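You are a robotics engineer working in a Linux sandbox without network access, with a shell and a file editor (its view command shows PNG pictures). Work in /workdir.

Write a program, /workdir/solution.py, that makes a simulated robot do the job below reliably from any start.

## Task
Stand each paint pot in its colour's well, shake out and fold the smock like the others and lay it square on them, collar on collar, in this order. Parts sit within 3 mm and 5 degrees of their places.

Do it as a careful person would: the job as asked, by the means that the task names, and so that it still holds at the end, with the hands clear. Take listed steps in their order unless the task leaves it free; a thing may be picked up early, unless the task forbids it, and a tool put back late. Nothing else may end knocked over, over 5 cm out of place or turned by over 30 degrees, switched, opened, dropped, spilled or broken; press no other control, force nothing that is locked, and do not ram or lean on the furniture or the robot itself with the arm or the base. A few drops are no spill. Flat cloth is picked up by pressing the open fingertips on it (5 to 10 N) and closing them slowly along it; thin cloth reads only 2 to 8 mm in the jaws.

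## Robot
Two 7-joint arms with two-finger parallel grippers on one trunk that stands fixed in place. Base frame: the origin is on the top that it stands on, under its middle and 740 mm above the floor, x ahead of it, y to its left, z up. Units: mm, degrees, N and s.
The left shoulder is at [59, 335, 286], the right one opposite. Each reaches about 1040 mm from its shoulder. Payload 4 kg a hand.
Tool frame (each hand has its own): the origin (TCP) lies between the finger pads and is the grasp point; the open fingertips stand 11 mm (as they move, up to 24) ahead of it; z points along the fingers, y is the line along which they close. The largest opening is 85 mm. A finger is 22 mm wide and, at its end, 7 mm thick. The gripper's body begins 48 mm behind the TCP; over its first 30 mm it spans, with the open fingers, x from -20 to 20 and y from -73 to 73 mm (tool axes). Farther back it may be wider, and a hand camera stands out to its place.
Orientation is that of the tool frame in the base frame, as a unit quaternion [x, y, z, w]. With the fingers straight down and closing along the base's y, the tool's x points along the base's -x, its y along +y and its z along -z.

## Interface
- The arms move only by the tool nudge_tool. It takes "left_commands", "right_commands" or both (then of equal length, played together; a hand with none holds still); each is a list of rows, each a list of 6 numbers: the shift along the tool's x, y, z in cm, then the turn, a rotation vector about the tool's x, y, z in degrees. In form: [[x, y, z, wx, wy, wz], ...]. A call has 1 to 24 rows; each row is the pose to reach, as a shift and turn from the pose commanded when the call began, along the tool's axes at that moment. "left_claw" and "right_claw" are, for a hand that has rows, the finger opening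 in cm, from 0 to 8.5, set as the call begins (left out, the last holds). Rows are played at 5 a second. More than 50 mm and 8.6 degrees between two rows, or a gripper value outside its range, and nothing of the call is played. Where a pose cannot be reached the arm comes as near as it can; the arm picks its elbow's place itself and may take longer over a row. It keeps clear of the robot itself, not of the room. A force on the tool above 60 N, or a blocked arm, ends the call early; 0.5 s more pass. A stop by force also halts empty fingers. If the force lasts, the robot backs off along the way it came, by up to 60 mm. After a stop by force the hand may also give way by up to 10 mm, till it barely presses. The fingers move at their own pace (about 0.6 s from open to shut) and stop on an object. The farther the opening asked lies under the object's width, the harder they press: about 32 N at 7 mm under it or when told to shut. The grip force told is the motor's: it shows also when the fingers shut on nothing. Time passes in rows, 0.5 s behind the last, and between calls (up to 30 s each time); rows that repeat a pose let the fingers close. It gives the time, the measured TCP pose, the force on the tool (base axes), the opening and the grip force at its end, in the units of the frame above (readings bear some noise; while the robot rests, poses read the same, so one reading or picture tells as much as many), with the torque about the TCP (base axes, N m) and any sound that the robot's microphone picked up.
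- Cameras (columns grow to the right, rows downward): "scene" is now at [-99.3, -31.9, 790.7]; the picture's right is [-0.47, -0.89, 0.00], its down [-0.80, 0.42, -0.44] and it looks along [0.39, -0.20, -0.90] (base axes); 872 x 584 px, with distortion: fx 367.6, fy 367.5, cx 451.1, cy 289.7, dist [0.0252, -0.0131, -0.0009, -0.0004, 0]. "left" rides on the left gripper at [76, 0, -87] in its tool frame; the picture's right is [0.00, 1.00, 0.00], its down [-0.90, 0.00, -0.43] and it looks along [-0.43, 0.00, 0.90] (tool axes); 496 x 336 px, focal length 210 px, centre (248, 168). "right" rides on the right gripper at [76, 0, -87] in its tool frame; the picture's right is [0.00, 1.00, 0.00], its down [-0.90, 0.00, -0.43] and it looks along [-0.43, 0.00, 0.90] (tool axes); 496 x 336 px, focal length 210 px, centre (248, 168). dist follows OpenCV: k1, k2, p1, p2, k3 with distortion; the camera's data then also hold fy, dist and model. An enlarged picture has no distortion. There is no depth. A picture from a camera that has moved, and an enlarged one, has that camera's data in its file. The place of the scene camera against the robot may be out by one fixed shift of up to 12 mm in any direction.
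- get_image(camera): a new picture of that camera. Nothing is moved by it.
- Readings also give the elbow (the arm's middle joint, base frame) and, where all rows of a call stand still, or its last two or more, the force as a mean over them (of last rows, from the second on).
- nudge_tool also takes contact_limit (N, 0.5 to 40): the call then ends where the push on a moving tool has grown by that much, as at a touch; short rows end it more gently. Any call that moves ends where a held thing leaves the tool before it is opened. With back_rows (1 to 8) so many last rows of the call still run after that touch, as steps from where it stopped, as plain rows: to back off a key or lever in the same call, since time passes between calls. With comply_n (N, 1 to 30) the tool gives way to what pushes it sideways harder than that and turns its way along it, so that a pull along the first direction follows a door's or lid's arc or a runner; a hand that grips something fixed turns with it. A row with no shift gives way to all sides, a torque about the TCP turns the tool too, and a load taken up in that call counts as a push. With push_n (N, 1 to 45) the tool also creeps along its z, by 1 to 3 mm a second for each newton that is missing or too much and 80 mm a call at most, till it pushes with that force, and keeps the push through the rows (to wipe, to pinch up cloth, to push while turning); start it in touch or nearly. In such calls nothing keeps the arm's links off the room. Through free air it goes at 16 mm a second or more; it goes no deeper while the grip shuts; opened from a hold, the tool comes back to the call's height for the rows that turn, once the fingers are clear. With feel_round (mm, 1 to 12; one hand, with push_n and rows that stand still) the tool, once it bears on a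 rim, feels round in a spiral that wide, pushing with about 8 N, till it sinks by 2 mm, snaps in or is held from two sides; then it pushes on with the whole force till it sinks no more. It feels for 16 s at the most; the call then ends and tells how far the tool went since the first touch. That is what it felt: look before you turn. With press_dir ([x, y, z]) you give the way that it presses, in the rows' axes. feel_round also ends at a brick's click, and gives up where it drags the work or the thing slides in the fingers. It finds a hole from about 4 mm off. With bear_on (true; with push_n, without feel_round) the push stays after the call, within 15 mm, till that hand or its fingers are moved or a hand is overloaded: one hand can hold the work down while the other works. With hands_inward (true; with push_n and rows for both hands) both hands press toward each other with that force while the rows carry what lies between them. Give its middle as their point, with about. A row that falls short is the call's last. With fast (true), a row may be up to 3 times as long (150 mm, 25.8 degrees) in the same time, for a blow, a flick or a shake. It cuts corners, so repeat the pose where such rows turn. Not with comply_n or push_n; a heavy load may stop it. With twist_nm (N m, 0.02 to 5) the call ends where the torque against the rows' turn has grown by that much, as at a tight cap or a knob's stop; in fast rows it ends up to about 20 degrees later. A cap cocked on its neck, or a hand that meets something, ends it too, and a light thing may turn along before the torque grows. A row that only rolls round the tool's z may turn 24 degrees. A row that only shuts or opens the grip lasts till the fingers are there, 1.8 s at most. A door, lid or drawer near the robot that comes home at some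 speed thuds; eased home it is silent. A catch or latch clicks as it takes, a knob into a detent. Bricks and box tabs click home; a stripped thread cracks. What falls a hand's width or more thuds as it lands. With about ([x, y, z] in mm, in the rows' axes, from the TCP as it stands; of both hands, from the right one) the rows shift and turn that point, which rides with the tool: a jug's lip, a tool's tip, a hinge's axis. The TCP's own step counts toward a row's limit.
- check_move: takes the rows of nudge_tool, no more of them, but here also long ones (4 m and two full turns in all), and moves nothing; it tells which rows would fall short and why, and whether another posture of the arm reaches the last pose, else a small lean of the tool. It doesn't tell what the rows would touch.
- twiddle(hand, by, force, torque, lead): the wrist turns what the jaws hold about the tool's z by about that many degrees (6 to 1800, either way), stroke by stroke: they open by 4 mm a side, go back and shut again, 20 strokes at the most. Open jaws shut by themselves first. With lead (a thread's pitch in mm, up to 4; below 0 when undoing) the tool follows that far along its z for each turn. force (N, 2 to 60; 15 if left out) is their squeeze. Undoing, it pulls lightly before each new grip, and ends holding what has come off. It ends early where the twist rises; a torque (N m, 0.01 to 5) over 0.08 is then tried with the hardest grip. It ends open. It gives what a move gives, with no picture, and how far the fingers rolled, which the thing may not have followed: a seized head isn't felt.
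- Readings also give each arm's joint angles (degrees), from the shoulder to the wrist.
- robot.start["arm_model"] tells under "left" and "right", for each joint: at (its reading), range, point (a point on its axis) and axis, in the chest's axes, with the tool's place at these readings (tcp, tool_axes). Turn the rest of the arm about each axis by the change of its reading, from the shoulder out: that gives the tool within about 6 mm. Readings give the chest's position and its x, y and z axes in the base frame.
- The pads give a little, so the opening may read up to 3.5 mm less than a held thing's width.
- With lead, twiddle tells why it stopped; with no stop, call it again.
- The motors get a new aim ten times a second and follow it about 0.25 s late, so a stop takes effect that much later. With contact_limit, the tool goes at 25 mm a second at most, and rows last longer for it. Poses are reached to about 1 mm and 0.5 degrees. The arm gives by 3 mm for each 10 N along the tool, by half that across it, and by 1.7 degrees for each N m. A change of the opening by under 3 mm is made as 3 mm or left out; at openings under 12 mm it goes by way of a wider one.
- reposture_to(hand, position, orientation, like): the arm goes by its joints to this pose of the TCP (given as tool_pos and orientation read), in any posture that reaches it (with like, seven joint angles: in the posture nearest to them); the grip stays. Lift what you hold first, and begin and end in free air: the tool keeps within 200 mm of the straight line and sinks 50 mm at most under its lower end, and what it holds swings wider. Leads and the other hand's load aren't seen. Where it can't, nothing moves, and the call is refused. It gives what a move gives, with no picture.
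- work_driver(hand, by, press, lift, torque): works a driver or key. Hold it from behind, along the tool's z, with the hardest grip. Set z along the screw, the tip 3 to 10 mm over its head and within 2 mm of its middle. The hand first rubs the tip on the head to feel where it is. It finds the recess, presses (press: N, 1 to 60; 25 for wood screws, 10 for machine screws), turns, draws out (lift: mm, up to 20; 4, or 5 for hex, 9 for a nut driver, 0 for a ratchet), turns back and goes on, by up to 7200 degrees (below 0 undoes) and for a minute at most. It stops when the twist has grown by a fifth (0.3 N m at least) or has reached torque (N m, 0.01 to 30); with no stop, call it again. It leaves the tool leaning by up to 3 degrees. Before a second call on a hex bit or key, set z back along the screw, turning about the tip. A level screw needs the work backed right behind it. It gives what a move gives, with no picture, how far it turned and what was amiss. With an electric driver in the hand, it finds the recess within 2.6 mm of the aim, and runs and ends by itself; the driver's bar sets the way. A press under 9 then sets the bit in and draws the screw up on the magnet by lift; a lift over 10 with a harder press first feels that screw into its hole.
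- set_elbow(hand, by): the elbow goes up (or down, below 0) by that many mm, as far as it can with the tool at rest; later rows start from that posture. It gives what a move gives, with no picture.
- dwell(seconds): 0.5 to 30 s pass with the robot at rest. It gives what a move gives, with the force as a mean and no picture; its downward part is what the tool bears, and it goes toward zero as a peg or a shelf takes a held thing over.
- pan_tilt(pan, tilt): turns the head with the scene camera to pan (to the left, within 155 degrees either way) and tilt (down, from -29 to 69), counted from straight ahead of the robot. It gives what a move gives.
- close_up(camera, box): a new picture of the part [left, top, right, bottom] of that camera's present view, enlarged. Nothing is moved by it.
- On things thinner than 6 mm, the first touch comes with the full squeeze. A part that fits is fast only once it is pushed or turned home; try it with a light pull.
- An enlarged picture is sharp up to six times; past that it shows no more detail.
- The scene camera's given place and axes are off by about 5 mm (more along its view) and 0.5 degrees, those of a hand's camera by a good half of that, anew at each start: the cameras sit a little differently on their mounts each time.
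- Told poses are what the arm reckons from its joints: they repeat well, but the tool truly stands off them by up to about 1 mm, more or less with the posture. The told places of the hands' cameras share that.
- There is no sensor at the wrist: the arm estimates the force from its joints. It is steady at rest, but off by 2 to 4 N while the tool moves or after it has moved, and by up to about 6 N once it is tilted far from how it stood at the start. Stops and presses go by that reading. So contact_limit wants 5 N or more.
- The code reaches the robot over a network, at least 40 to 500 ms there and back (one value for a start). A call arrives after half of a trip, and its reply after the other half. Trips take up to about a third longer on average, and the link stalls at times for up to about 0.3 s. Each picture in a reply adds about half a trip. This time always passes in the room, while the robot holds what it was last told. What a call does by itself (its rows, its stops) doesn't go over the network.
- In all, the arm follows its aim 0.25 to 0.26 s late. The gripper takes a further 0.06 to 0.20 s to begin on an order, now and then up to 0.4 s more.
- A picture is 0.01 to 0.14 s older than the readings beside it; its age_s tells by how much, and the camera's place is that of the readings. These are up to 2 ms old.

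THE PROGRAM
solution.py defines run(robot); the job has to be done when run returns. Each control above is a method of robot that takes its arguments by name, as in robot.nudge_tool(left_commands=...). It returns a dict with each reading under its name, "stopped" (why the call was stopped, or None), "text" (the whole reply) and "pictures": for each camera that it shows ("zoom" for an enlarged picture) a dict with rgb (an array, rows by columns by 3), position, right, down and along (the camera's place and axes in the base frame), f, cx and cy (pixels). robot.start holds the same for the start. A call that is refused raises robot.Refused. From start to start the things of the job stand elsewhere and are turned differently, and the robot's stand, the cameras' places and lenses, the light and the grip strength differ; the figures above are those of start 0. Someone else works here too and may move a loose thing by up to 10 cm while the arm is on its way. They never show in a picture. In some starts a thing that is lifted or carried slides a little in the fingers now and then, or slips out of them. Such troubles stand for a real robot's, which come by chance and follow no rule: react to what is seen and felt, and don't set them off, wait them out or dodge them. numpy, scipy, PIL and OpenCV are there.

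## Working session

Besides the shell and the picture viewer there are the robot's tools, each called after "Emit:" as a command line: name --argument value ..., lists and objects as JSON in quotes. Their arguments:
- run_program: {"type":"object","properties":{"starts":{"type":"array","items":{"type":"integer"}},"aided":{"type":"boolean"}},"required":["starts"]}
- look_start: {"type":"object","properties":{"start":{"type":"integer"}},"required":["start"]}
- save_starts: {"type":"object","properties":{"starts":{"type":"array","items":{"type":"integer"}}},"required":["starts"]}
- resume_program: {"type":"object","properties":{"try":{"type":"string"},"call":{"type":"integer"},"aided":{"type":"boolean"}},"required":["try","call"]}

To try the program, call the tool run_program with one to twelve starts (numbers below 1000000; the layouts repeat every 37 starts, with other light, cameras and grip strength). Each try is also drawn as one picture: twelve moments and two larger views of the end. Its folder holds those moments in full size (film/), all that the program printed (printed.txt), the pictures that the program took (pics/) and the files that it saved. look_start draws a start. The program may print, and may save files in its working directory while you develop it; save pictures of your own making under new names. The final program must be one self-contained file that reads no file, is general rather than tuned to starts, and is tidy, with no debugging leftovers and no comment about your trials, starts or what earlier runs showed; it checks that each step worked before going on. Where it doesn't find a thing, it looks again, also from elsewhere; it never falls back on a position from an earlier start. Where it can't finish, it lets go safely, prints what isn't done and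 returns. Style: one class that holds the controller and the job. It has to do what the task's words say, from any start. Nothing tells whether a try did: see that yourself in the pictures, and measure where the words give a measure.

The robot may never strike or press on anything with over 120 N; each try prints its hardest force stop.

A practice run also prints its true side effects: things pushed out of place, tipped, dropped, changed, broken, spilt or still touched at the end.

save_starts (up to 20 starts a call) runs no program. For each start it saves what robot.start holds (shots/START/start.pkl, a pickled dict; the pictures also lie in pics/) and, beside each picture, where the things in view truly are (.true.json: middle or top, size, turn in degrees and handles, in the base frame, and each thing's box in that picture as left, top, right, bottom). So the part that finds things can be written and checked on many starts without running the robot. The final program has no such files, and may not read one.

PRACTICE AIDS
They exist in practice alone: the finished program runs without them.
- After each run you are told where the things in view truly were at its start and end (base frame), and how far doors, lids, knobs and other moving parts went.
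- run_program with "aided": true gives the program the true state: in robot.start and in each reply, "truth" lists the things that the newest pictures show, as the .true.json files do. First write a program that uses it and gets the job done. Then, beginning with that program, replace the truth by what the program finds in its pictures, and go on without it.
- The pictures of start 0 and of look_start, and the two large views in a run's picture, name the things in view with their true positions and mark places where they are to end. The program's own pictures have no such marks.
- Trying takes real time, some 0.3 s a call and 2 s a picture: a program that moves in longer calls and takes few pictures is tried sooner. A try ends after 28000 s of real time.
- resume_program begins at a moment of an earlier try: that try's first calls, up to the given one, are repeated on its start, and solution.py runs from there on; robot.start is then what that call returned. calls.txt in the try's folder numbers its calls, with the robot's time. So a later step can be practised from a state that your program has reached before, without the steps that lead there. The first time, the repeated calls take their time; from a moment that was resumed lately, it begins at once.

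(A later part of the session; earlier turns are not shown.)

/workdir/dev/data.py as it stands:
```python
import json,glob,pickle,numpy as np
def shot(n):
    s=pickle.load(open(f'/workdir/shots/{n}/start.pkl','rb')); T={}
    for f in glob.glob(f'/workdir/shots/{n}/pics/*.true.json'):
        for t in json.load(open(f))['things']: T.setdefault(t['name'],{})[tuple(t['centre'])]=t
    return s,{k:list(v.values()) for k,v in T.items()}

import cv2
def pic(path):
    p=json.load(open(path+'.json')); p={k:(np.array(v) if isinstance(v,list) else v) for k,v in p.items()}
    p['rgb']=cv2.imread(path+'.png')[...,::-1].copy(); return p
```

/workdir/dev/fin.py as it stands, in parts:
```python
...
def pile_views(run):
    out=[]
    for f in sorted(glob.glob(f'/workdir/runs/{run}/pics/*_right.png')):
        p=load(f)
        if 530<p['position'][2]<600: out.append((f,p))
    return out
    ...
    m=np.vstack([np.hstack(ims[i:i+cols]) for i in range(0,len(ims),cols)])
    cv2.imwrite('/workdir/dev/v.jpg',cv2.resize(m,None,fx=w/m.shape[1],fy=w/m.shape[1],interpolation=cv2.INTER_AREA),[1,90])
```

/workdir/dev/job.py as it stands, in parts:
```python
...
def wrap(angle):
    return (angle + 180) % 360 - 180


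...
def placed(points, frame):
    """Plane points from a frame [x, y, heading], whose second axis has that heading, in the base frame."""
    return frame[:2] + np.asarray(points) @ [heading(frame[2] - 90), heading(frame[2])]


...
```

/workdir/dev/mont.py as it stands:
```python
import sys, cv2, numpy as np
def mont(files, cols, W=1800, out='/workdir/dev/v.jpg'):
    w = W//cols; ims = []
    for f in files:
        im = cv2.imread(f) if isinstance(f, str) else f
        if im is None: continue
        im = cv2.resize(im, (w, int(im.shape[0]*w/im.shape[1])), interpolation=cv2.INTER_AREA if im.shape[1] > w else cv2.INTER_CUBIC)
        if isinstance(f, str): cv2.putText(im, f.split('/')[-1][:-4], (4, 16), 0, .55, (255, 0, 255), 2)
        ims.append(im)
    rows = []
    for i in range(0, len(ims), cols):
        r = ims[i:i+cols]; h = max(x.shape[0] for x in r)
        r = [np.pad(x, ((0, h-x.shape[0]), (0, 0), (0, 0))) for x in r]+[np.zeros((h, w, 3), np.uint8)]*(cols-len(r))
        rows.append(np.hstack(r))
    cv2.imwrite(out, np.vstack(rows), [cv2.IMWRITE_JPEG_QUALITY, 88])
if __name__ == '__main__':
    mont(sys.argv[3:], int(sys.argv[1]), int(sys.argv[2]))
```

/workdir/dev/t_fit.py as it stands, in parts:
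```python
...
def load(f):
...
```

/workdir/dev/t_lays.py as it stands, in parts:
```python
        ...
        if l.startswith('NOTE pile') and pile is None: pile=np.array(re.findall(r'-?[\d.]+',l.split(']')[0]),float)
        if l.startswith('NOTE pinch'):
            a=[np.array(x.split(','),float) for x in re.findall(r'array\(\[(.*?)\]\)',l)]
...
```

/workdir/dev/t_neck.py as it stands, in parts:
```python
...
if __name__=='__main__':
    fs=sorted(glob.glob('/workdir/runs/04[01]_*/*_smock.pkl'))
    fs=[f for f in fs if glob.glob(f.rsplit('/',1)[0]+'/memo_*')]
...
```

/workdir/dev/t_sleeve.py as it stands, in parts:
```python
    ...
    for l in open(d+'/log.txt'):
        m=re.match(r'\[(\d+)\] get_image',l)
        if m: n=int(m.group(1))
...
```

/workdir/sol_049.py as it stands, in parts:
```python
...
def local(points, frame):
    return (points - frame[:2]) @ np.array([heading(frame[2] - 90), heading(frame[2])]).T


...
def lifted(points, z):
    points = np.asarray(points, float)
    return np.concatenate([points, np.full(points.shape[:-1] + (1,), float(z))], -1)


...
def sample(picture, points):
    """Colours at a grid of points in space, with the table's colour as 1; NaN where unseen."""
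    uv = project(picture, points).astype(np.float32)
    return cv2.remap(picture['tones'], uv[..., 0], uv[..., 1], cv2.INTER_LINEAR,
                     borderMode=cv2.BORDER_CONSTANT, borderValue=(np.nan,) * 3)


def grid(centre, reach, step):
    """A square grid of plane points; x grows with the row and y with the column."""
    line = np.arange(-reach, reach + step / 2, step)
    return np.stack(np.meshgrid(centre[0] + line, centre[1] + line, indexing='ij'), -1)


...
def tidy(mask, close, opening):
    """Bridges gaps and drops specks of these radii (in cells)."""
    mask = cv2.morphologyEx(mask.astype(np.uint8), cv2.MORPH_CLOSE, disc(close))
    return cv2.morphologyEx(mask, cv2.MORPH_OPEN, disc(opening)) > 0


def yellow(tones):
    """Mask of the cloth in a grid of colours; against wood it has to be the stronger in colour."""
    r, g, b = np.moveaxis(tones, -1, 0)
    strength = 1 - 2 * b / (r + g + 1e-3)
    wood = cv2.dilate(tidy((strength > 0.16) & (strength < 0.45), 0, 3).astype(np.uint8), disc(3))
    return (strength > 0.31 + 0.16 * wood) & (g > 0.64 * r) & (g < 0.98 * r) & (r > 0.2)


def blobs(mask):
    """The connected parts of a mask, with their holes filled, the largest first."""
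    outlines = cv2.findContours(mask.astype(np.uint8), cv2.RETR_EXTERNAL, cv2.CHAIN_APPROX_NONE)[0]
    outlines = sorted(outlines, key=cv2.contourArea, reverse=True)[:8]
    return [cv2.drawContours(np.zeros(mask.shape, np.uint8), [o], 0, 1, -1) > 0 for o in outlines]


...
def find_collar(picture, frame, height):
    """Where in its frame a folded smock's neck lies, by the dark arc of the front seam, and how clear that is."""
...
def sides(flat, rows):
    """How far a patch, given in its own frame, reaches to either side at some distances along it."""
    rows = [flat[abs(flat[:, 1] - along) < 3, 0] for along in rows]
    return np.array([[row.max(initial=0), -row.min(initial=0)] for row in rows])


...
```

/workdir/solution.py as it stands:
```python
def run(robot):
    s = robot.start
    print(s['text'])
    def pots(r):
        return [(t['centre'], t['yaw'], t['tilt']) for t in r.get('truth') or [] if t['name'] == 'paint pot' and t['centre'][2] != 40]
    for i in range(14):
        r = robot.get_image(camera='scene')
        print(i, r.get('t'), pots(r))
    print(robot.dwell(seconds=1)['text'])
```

```bash
cd /workdir && cp sol_049.py solution.py && cd dev && cat > t_width.py <<'E'
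from t_fit import *
import re
np.set_printoptions(precision=0,suppress=True,linewidth=220)
R=[]
for run in sorted(glob.glob('/workdir/runs/04[67]_*')):
    L=open(run+'/log.txt').read().split('\n')
    finals=sorted(glob.glob(run+'/*_final.pkl')); k=0; fit=None; folded=[]
    for l in L:
        if l.startswith('NOTE fit'): fit=[float(x) for x in re.search(r'hem (\S+) neck (\S+)',l).groups()]; folded=[]
        if l.startswith('NOTE folded'):
            g=re.findall(r'\[([^\]]*)\]',l); folded.append([*map(float,g[1].split()),float(re.search(r'neck (\S+)',l).group(1))])
        if l.startswith('NOTE pile'): pile=np.array(re.findall(r'\[([^\]]*)\]',l)[0].split(),float)
        if l.startswith('NOTE overhang'):
            j,p=load(finals[k]); k+=1
            pts=grid(pile[:2],190,1); m=blobs(tidy(tidy(yellow(sample(p,lifted(pts,60))),0,3),6,2))[0]
            e=sides(local(pts[m],pile),range(-80,81,20)); n,_=find_collar(p,pile,68)
            print(run[-8:],'hem,neck',fit,'strip',folded[0],'pack',folded[-1][:2],'w',e.sum(1)[[0,2,4,6,7]],'max',e.sum(1).max(),'L,R',e[5:].max(0),'collar',n)
            R.append([*fit,folded[0][0],folded[0][2],folded[-1][0],e.sum(1).max(),e.sum(1)[:3].mean(),n[0],*e[5:].max(0)])
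R=np.array(R); np.set_printoptions(precision=2)
print('hem neck stripw stripneck packw maxw foldw collar L R'); print(R.mean(0)); print(R.std(0)); print(np.corrcoef(R.T)[5:])
E
python t_width.py; grep -c "left the tool" ../runs/04[3-7]*/log.txt | grep -v ":0"
```

```text
start102 hem,neck [77.0, 81.0] strip [174.8, 434.5, 7.0] pack [177.7, 209.1] w [191. 194. 198. 201. 202.] max 201.52543263816605 L,R [ 95. 107.] collar [-14. 105.]
start107 hem,neck [77.0, 97.0] strip [179.4, 434.1, 3.0] pack [181.0, 218.9] w [187. 190. 203. 206. 207.] max 207.1805548274096 L,R [100. 111.] collar [-12. 111.]
start108 hem,neck [84.0, 90.0] strip [180.8, 431.2, 0.0] pack [189.4, 212.2] w [182. 197. 203. 206. 203.] max 206.0 L,R [100. 107.] collar [-22. 105.]
start109 hem,neck [86.0, 75.0] strip [169.1, 437.3, 13.0] pack [169.8, 209.8] w [167. 172. 184. 194. 193.] max 194.0 L,R [ 92. 102.] collar [-14. 115.]
_start75 hem,neck [82.0, 90.0] strip [171.9, 433.8, 3.0] pack [174.9, 215.5] w [182. 186. 197. 206. 206.] max 206.0 L,R [104. 104.] collar [  2. 109.]
_start80 hem,neck [93.0, 85.0] strip [173.5, 436.1, 1.0] pack [176.1, 209.3] w [173. 182. 188. 193. 187.] max 193.0401512639275 L,R [96. 98.] collar [ 0. 95.]
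_start83 hem,neck [88.0, 99.0] strip [176.9, 433.8, -3.0] pack [180.3, 204.5] w [189. 196. 206. 217. 217.] max 217.00000000000006 L,R [114. 103.] collar [ 14. 107.]
_start92 hem,neck [77.0, 102.0] strip [177.4, 428.4, -3.0] pack [182.4, 221.0] w [169. 186. 195. 207. 210.] max 210.0 L,R [107. 104.] collar [  6. 121.]
_start94 hem,neck [75.0, 89.0] strip [174.0, 427.5, 5.0] pack [175.9, 220.7] w [184. 189. 197. 204. 205.] max 205.0 L,R [ 95. 112.] collar [-18. 115.]
start113 hem,neck [79.0, 73.0] strip [175.8, 431.4, 12.0] pack [178.9, 215.6] w [191. 196. 211. 220. 214.] max 220.0 L,R [117. 103.] collar [ -6. 101.]
start114 hem,neck [84.0, 87.0] strip [178.0, 440.3, 11.0] pack [178.8, 215.8] w [182. 183. 192. 192. 194.] max 195.00000000000003 L,R [104.  94.] collar [  4. 105.]
start116 hem,neck [72.0, 78.0] strip [165.8, 437.1, 4.0] pack [164.5, 208.5] w [171. 176. 181. 186. 185.] max 186.0 L,R [97. 89.] collar [ 10. 107.]
start118 hem,neck [81.0, 87.0] strip [180.5, 437.0, 6.0] pack [180.8, 212.2] w [191. 192. 199. 205. 210.] max 209.99999999999997 L,R [109. 102.] collar [  4. 111.]
start121 hem,neck [82.0, 81.0] strip [166.7, 434.3, 1.0] pack [165.2, 209.0] w [182. 180. 181. 191. 188.] max 191.0 L,R [ 90. 102.] collar [-16.  87.]
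start122 hem,neck [81.0, 105.0] strip [179.1, 428.7, -9.0] pack [180.8, 208.5] w [183. 186. 194. 205. 201.] max 205.18154170667813 L,R [103. 105.] collar [ 14. 111.]
start123 hem,neck [87.0, 92.0] strip [182.2, 434.1, 6.0] pack [183.7, 212.0] w [185. 187. 200. 203. 200.] max 203.00000000000003 L,R [100. 105.] collar [ -8. 115.]
start124 hem,neck [84.0, 93.0] strip [173.1, 436.8, 0.0] pack [175.4, 211.0] w [173. 182. 192. 195. 196.] max 198.0 L,R [106.  96.] collar [ 10. 115.]
start125 hem,neck [77.0, 74.0] strip [173.4, 433.7, 11.0] pack [173.3, 211.0] w [188. 188. 197. 206. 204.] max 206.00000000000006 L,R [105. 102.] collar [ 16. 109.]
start126 hem,neck [86.0, 71.0] strip [169.4, 439.6, 13.0] pack [169.1, 215.9] w [182. 187. 196. 204. 207.] max 207.11773330925337 L,R [100. 110.] collar [  0. 103.]
start127 hem,neck [86.0, 74.0] strip [166.4, 434.6, 6.0] pack [174.5, 216.5] w [182. 181. 184. 194. 191.] max 194.025962606255 L,R [ 93. 104.] collar [-24. 115.]
start127 hem,neck [92.0, 85.0] strip [175.3, 431.9, 6.0] pack [180.4, 213.8] w [176. 179. 188. 194. 201.] max 201.29635019126826 L,R [100. 102.] collar [ -4. 113.]
start133 hem,neck [79.0, 93.0] strip [181.4, 432.0, 4.0] pack [181.8, 215.6] w [182. 208. 219. 225. 227.] max 227.0 L,R [114. 116.] collar [ 14. 115.]
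start133 hem,neck [77.0, 92.0] strip [175.8, 432.8, 1.0] pack [180.8, 216.4] w [185. 191. 196. 199. 199.] max 201.0 L,R [ 96. 109.] collar [-14. 119.]
hem neck stripw stripneck packw maxw foldw collar L R
[ 82.    86.65 174.81   4.26 177.2  203.67 184.71  -2.52 101.61 103.78]
[ 5.26  9.39  4.78  5.42  5.82  9.35  6.35 12.26  7.08  5.83]
[[-0.13  0.31  0.63 -0.05  0.56  1.    0.81  0.31  0.81  0.63]
 [-0.24  0.21  0.6  -0.06  0.54  0.81  1.    0.08  0.58  0.63]
 [-0.06  0.29  0.19 -0.21 -0.04  0.31  0.08  1.    0.65 -0.3 ]
 [-0.06  0.29  0.54 -0.06  0.44  0.81  0.58  0.65  1.    0.06]
 [-0.15  0.21  0.39 -0.04  0.41  0.63  0.63 -0.3   0.06  1.  ]]
../runs/043_start0/log.txt:2
../runs/043_start12/log.txt:2
../runs/043_start18/log.txt:1
../runs/043_start36/log.txt:1
../runs/044_start4/log.txt:1
../runs/045_start41/log.txt:2
../runs/045_start57/log.txt:1
../runs/045_start68/log.txt:1
../runs/046_start107/log.txt:1
../runs/046_start83/log.txt:1
../runs/046_start92/log.txt:2
../runs/046_start96/log.txt:2
../runs/047_start123/log.txt:1
../runs/047_start125/log.txt:1
```

```bash
cd /workdir/dev && cat > seq.py <<'E'
"""all high right-hand views of a clean run"""
from fin import *
fs=[f for run in sys.argv[3:] for f,p in pile_views(run)]
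ims=[]
for f in fs:
    p=load(f); p['tones'][int(.6*336):]=np.nan
    sight=np.array([p['right'],p['down'],p['along']]).T@[0,-.29,1]; c=(p['position']-sight/sight[2]*p['position'][2])[:2]
    im=np.nan_to_num(sample(p,lifted(grid(c,300,600/299)[::-1,::-1],25))).astype(np.uint8).copy()
    cv2.putText(im,f.split('start')[-1].replace('/pics','')[:-10],(4,18),0,.6,(255,0,255),2); ims.append(im[:300,:300])
cols,w=int(sys.argv[1]),int(sys.argv[2])
while len(ims)%cols: ims.append(ims[0]*0)
m=np.vstack([np.hstack(ims[i:i+cols]) for i in range(0,len(ims),cols)])
cv2.imwrite('/workdir/dev/v.jpg',cv2.resize(m,None,fx=w/m.shape[1],fy=w/m.shape[1],interpolation=cv2.INTER_AREA),[1,88])
E
python seq.py 9 1980 049_start230 049_start254
```

```text
(no output)
```

View /workdir/dev/v.jpg

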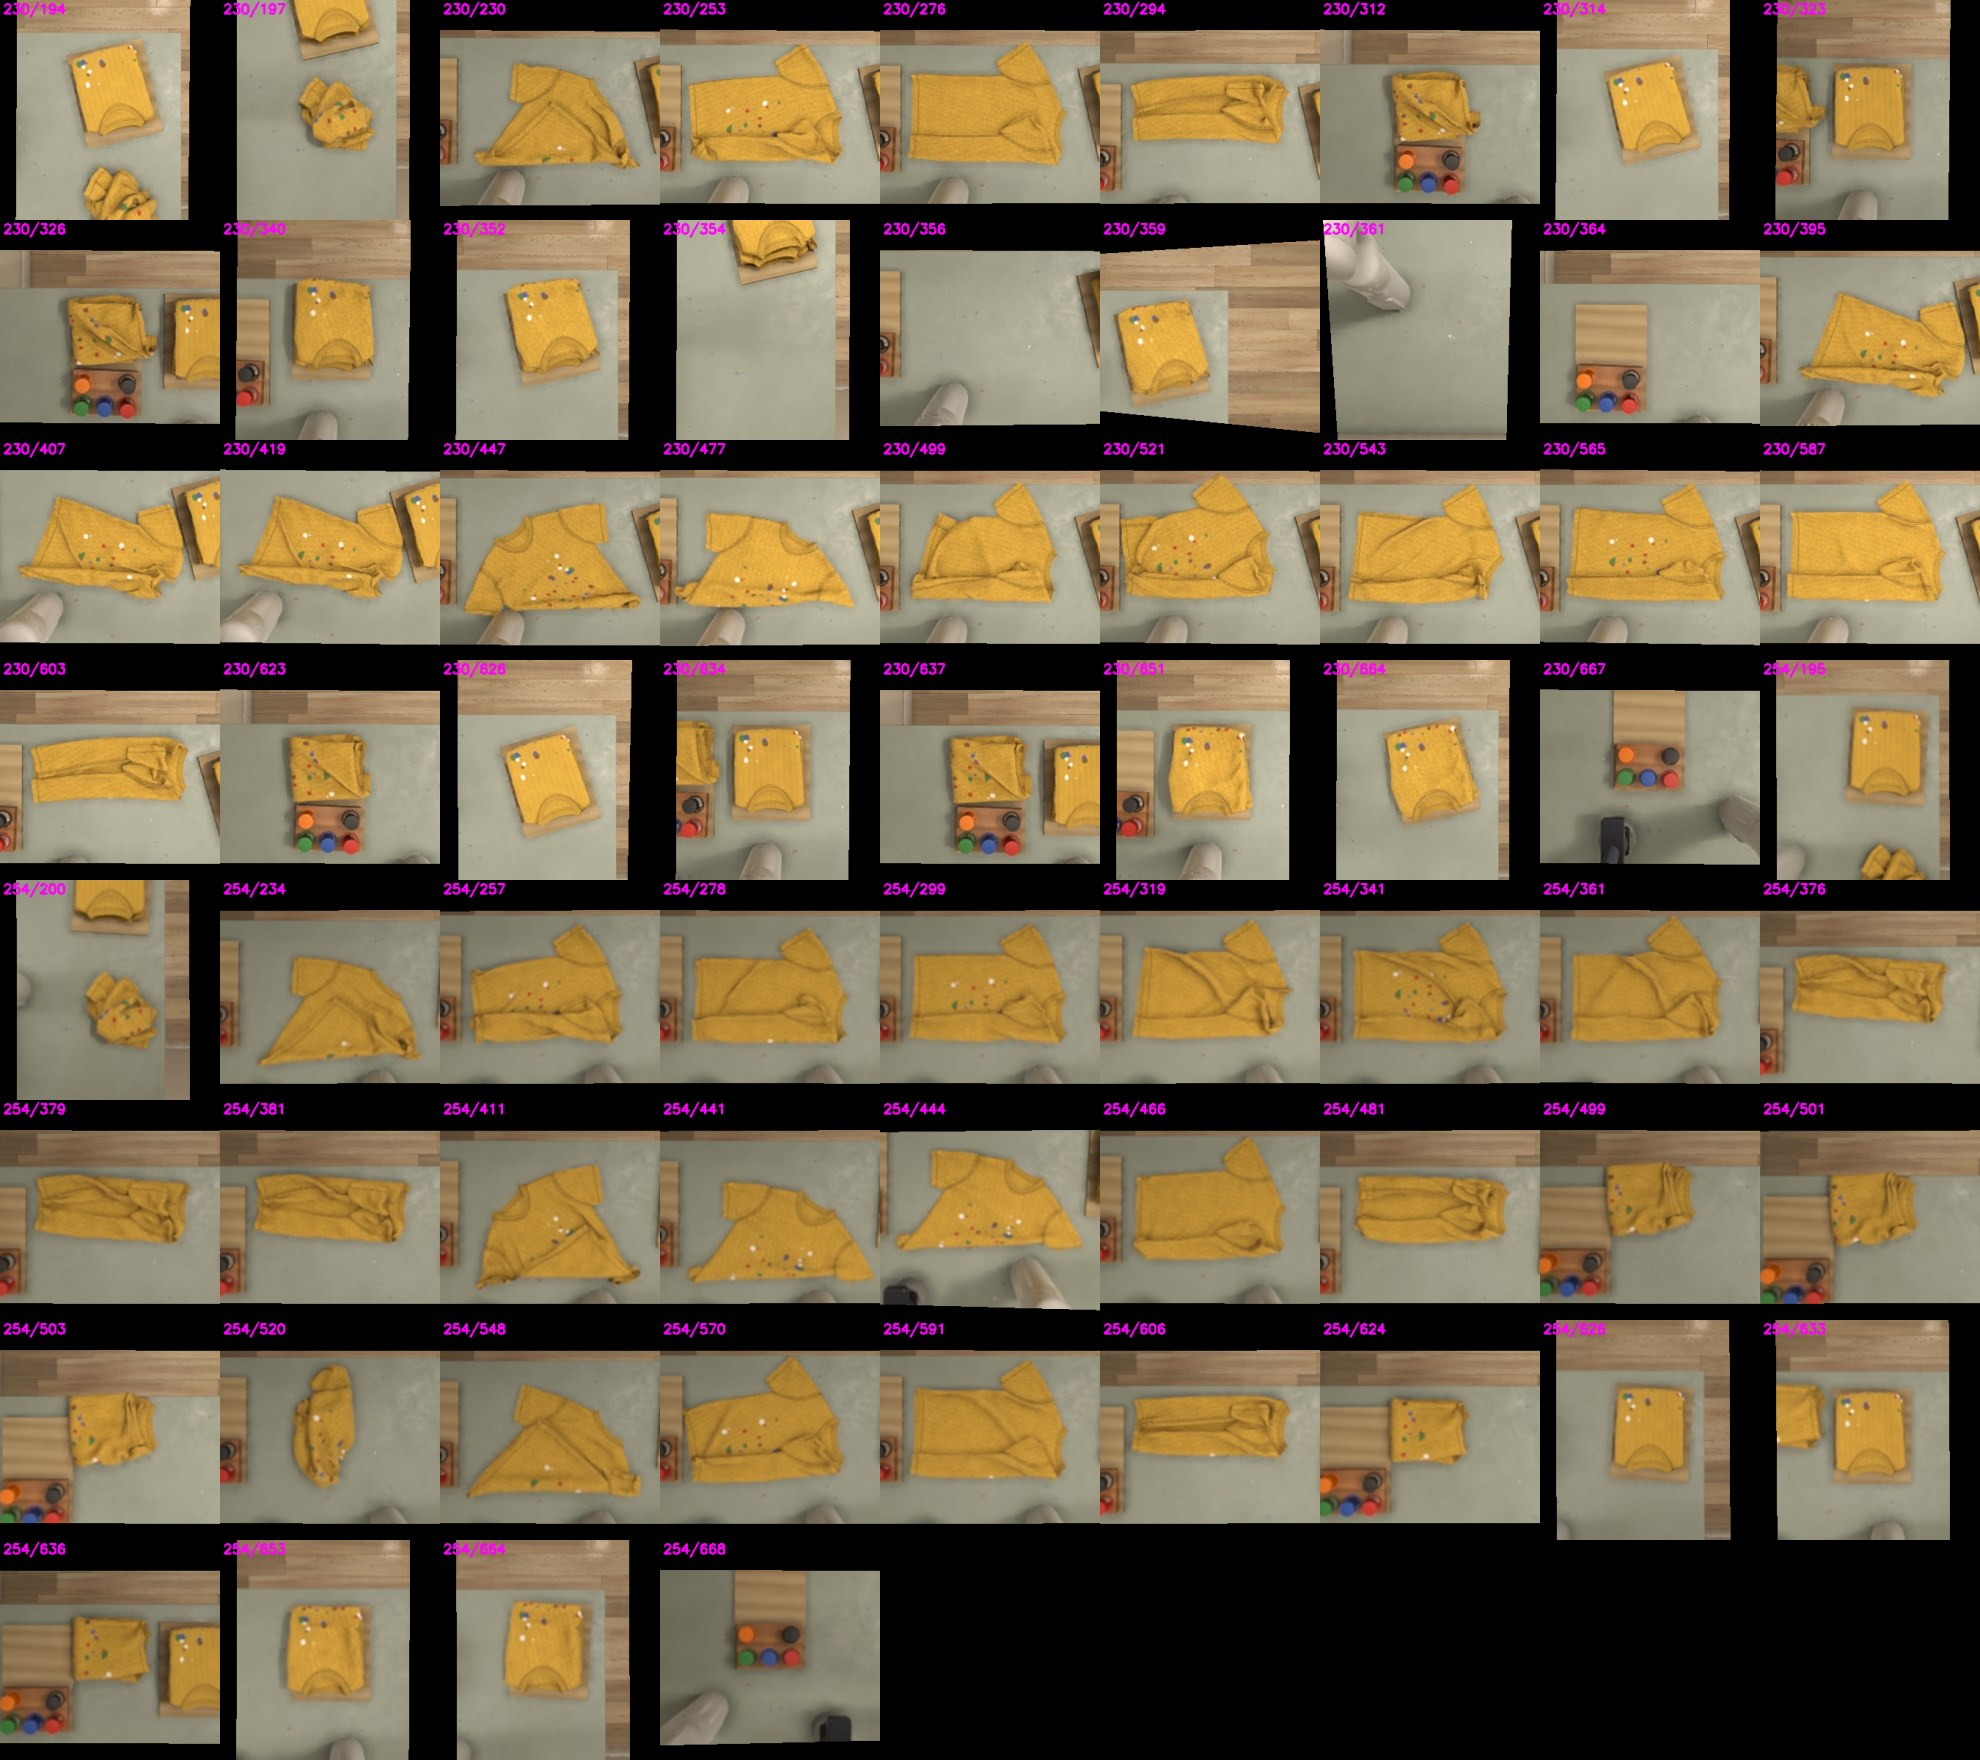

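```bash
cd /workdir/dev && cat > packs.py <<'E'
"""last lay, strip, package and result of clean runs"""
from fin import *
ims=[]
for run in sys.argv[3:]:
    V=pile_views(run); fwd=45 if int(run.split('start')[1])%37 in (6,24,28) else 0
    for k in (-9,-8,-4,-3):
        f,p=V[k]; p['tones'][int(.6*336):]=np.nan
        sight=np.array([p['right'],p['down'],p['along']]).T@[0,-.29,1]; c=(p['position']-sight/sight[2]*p['position'][2])[:2]
        r=270 if k<-6 else 190
        im=np.nan_to_num(sample(p,lifted(placed(grid((0,0),r,2*r/329).transpose(1,0,2)*[1,-1],np.r_[c,fwd]),25 if k<-3 else 60))).astype(np.uint8).copy()
        cv2.putText(im,f.split('start')[-1].replace('/pics','')[:-10],(4,18),0,.6,(255,0,255),2); ims.append(im[:330,:330])
cols,w=int(sys.argv[1]),int(sys.argv[2])
while len(ims)%cols: ims.append(ims[0]*0)
m=np.vstack([np.hstack(ims[i:i+cols]) for i in range(0,len(ims),cols)])
cv2.imwrite('/workdir/dev/v.jpg',cv2.resize(m,None,fx=w/m.shape[1],fy=w/m.shape[1],interpolation=cv2.INTER_AREA),[1,88])
E
python packs.py 8 2000 049_start{230,239,241,243,245,246,247,248,251,252,254}
```

```text
(no output)
```

View /workdir/dev/v.jpg

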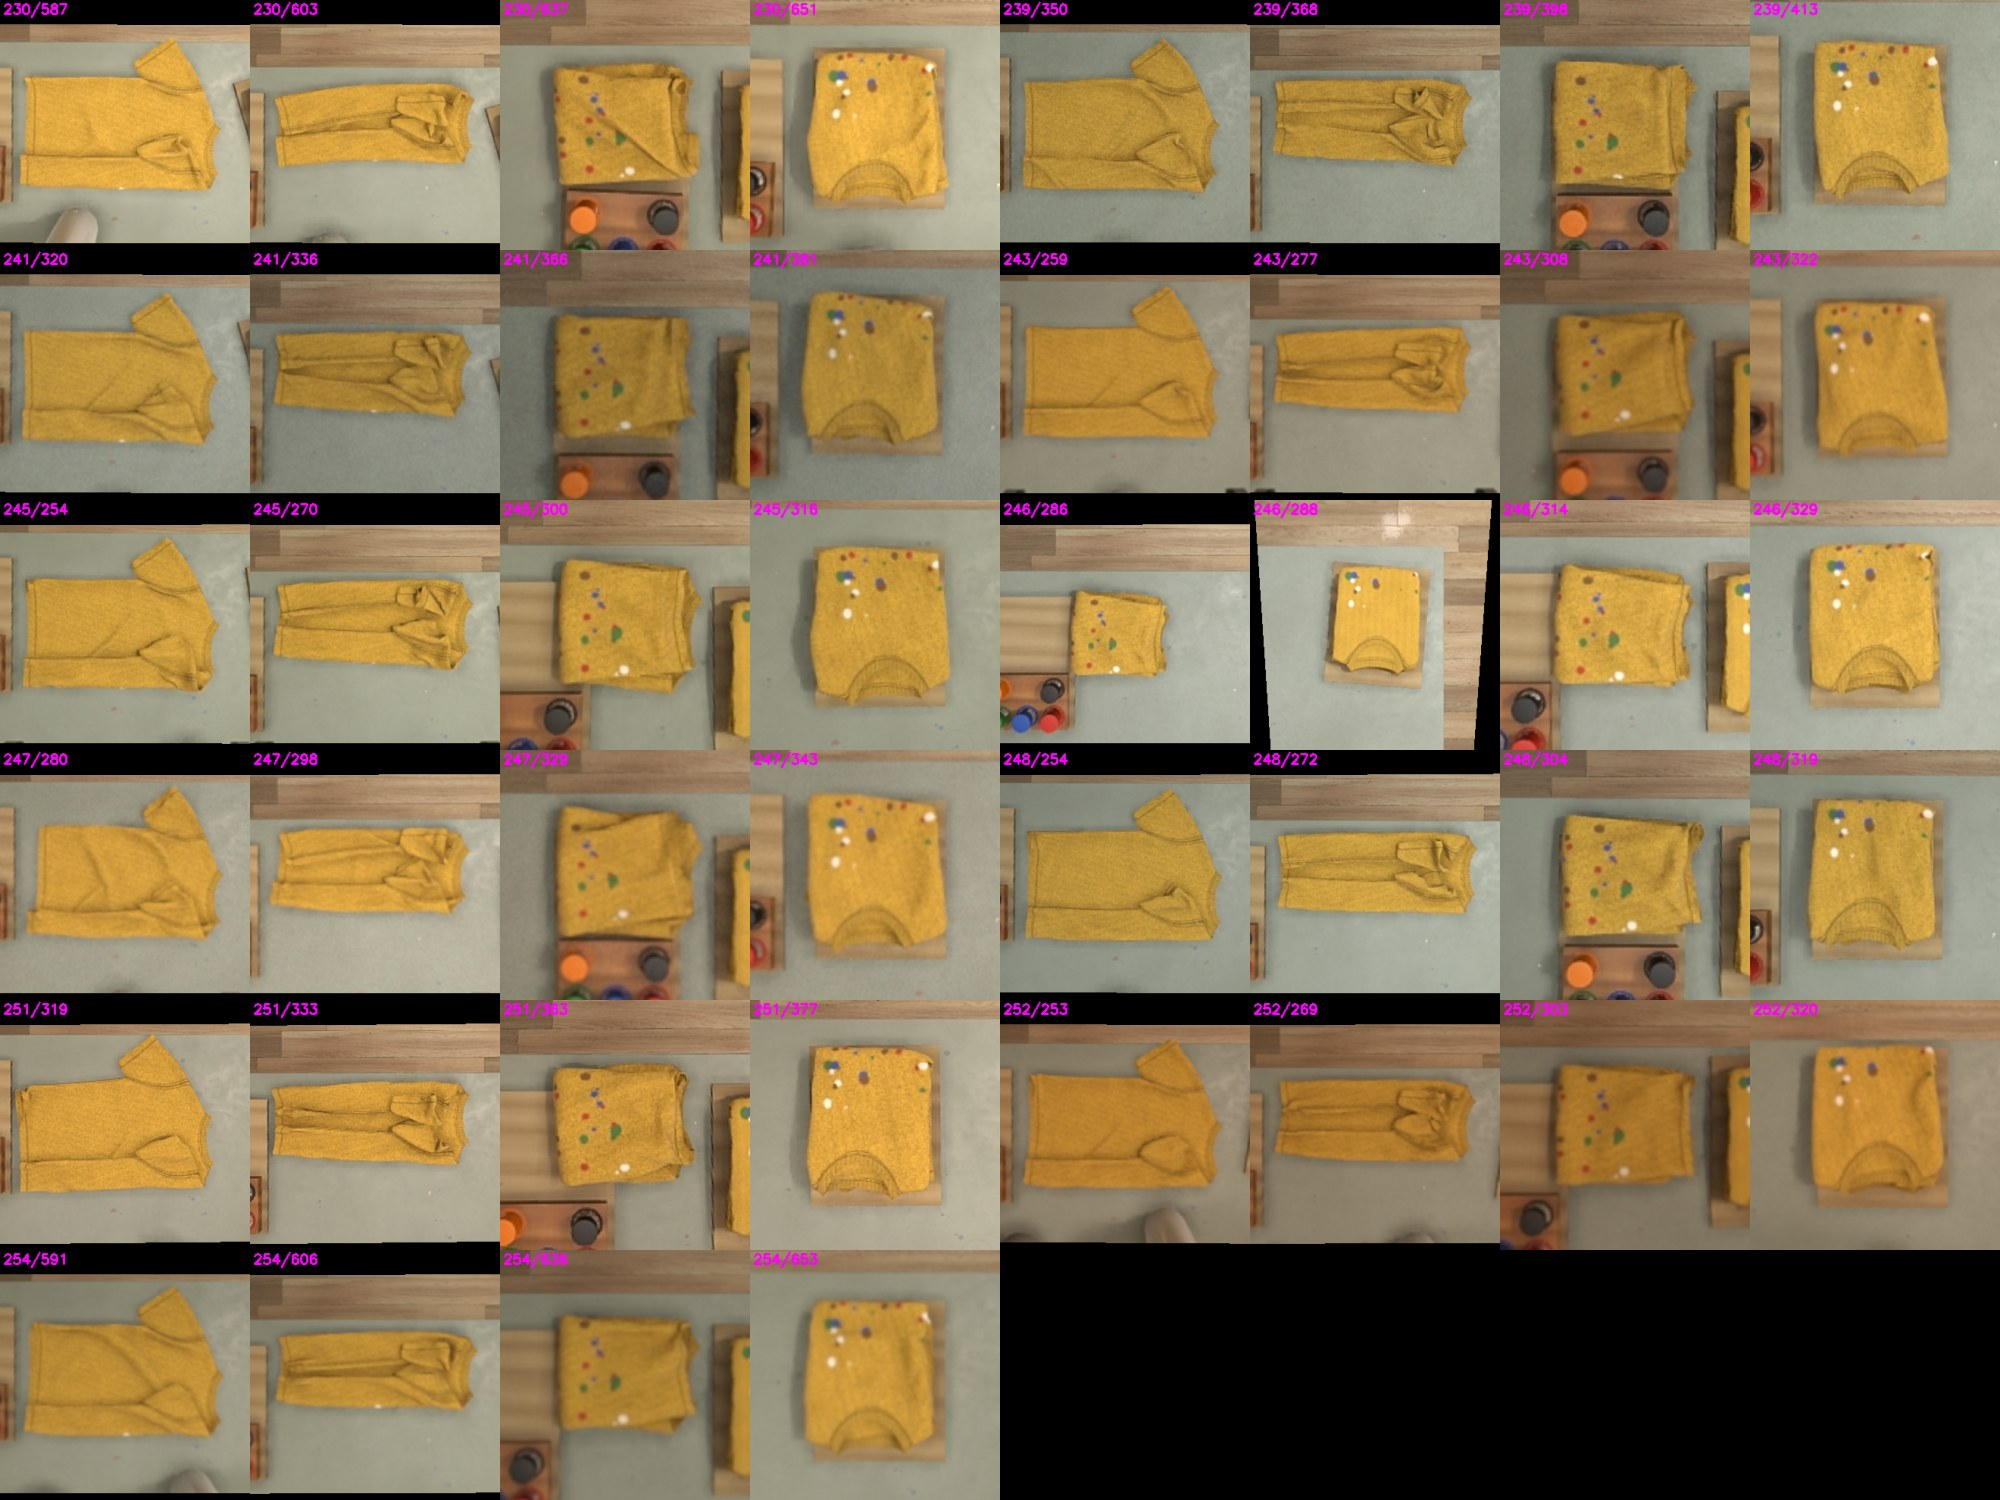

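```bash
cd /workdir/runs/049_start230; ls pics/*.png | awk -F/ '{print $2}' | awk -F_ '($1>290 && $1<315) || ($1>600 && $1<625)' | tr '\n' ' '; python - <<'E'
import sys; sys.path.insert(0,'/workdir/dev')
from fin import *
ims=[]
for n,c,r in (('294',(362,-300),250),('312',(362,-80),150),('603',(362,-300),250),('623',(362,-80),150)):
    p=load(f'pics/{n}_right.png')
    ims.append(np.nan_to_num(sample(p,lifted(grid(c,r,2*r/599)[::-1,::-1],20))).astype(np.uint8)[:600,:600])
zs=[cv2.resize(cv2.imread(f),(600,600)) for f in sorted(glob.glob('pics/*_zoom.png')) if 295<int(f[5:8])<312 or 603<int(f[5:8])<623]
cv2.imwrite('/workdir/dev/v.jpg',np.vstack([np.hstack([ims[0],zs[0],ims[1]]),np.hstack([ims[2],zs[1],ims[3]])]))
E
cd /workdir/dev; python t_mock.py 8 v | head -14
```

```text
294_right.png 304_scene.png 305_zoom.png 312_right.png 314_right.png 603_right.png 614_scene.png 615_zoom.png 623_right.png start 8 holder [182. -85.] pile [ 309. -815. -166.]
    n 4 gap 552 r [ 335. -426.  443.   -0.    5.    0.] roll 6..21 slack 38
    pinch {'left': array([ 431., -223.,   10.,    0.,   -8.,   -0.]), 'right': array([ 291., -223.,   10., -225.,   -6.,    6.])}
    n 25 gap 49 l [ 431. -223.   32.    0.   -8.    0.] roll 4..53 slack 1 r [ 291. -223.   32.  135.   -6.    6.] roll 21..119 slack 16
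    n 3 gap 49 l [ 431. -223.   10.    0.   -8.    0.] roll 53..53 slack 8 r [ 291. -223.   10.  135.   -6.    6.] roll 119..119 slack 11
    n 16 gap 42 l [431. 231.  35.  -0.  -2.   2.] roll 16..52 slack 26 r [291. 231.  35. 135.   2.   2.] roll 67..115 slack 21
    n 6 gap 45 l [431. 155. 120.   0.  -3.  -2.] roll 17..23 slack 145 r [291. 155. 120. 135.   4.   2.] roll 67..68 slack 50
    n 18 gap 43 l [ 431. -147.   26.    0.   -5.   17.] roll 27..56 slack 4 r [ 291. -147.   26.  133.   -7.   33.] roll 70..132 slack 4
    n 6 gap 45 l [ 431. -187.  136.    1.    0.    8.] roll 56..58 slack 4 r [ 291. -187.  136.  133.   -7.   34.] roll 136..142 slack 3
    n 20 gap 275 r [335. -78. 443.   0.   5.   0.] roll -46..142 slack 34
    n 17 gap 318 r [ 309. -789.  443.  -90.    0.   -5.] roll -46..-21 slack 6
    pile [ 309. -815. -166.]
    n 9 gap 564 r [ 342. -947.  130.  -76.    0.    0.] roll -27..-11 slack 4
    n 5 gap 564 r [ 342. -947.   21.  -76.    0.    0.] roll -11..-11 slack 9
```

View /workdir/dev/v.jpg

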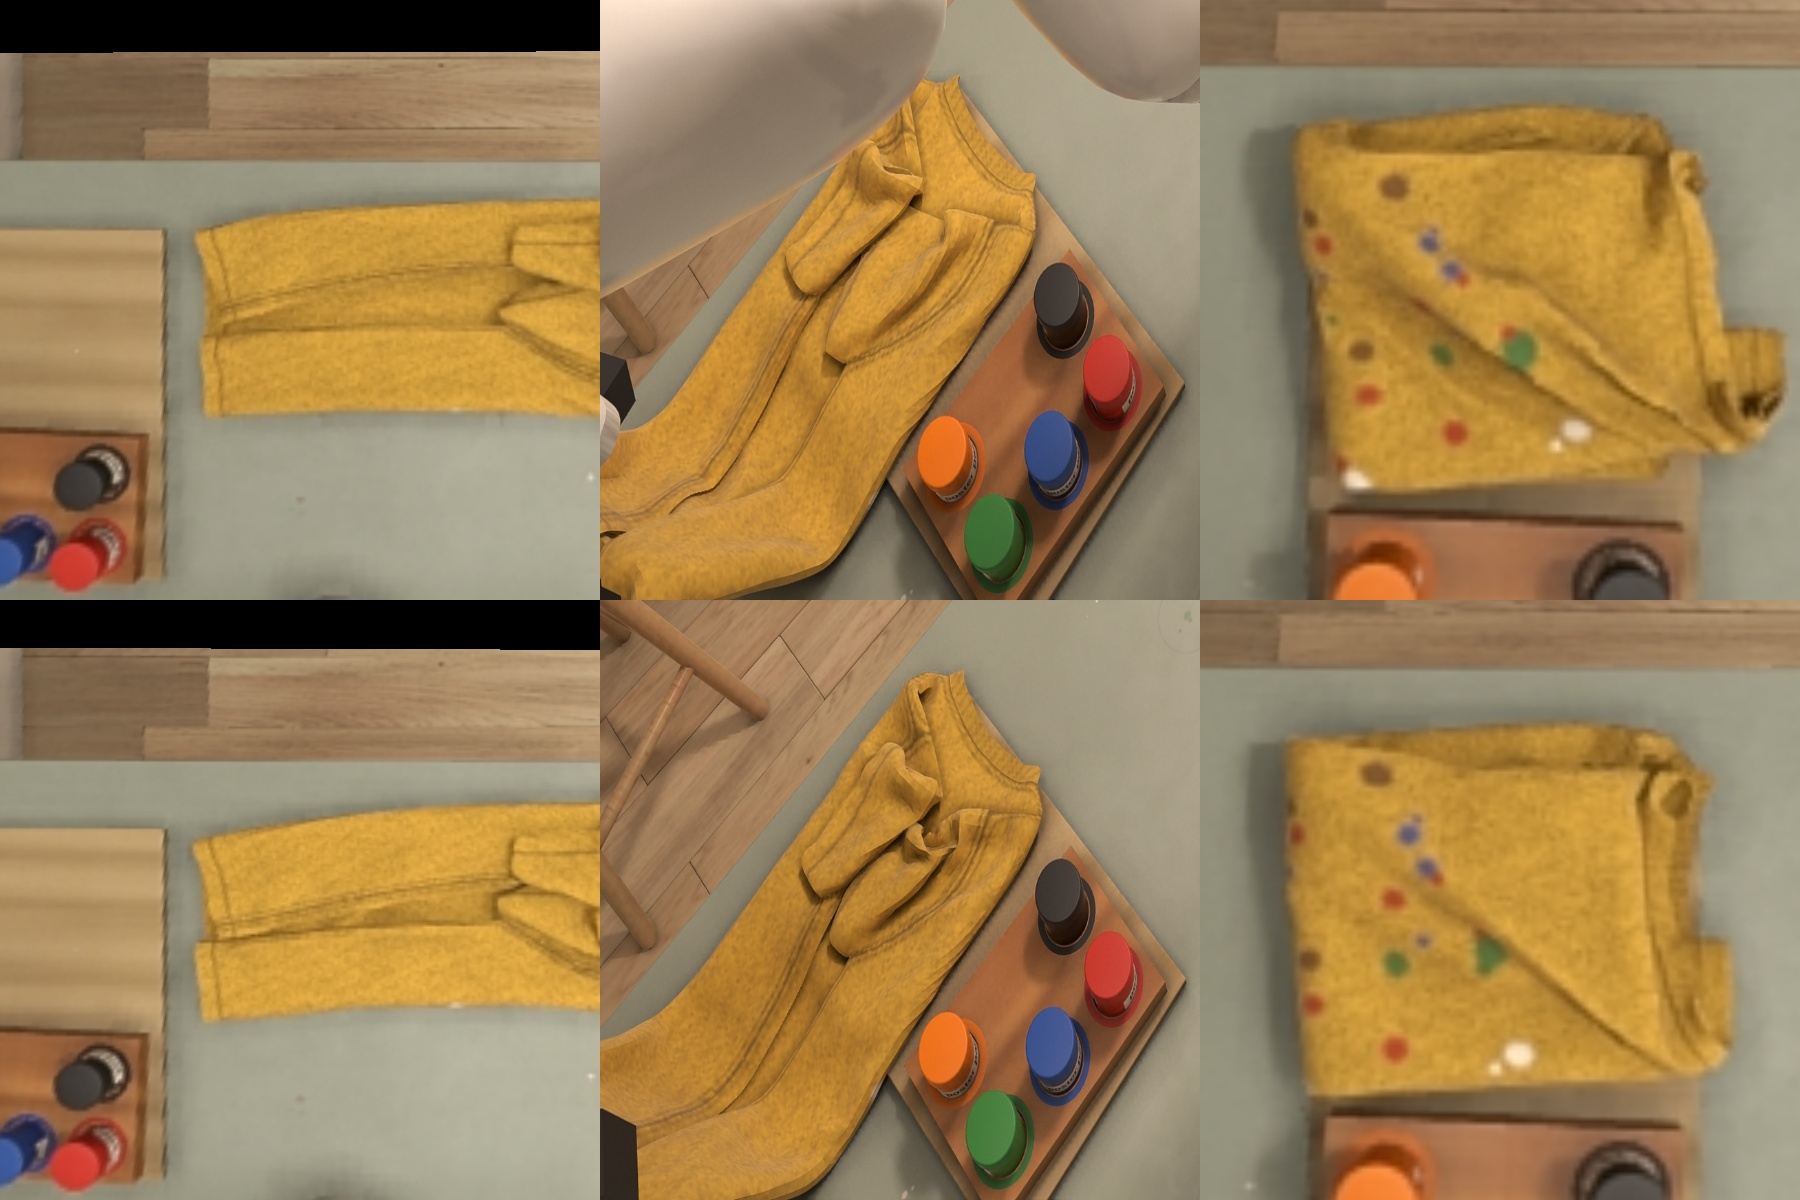

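```bash
cd /workdir/dev && python - <<'E'
from t_fit import *
import re
ims=[]
for run in sorted(glob.glob('/workdir/runs/04[67]_*')):
    L=open(run+'/log.txt').read().split('\n'); n=0; last=None; pinch=None
    for l in L:
        m=re.match(r'\[(\d+)\]',l)
        if m: n=int(m.group(1))
        if l.startswith('NOTE pinch'): pinch=l
        if l.startswith('NOTE trail'): last=pinch
        if l.startswith('NOTE folded') and last:
            g=[np.array(x.split(','),float) for x in re.findall(r'\[([^\]]*)\]',last)]
            f=sorted(x for x in glob.glob(run+'/*_smock.pkl') if int(x.split('/')[-1][:3])<=n)[-1]
            j,p=load(f); fw=45 if int(run.split('start')[1])%37 in (6,24,28) else 0
            im=np.nan_to_num(sample(dict(p,tones=p['rgb'][...,::-1].astype(np.float32)),lifted(placed(grid((0,0),150,300/279).transpose(1,0,2)*[1,-1],np.r_[p['centre'],fw]),25))).astype(np.uint8)[:280,:280].copy()
            cv2.putText(im,f"{run.split('start')[1]} L{wrap(g[0][3]-fw):.0f} R{wrap(g[1][3]-fw):.0f}",(4,18),0,.6,(255,0,255),2); ims.append(im); last=None
mont(ims,7,1960)
E
```

```text
(no output)
```

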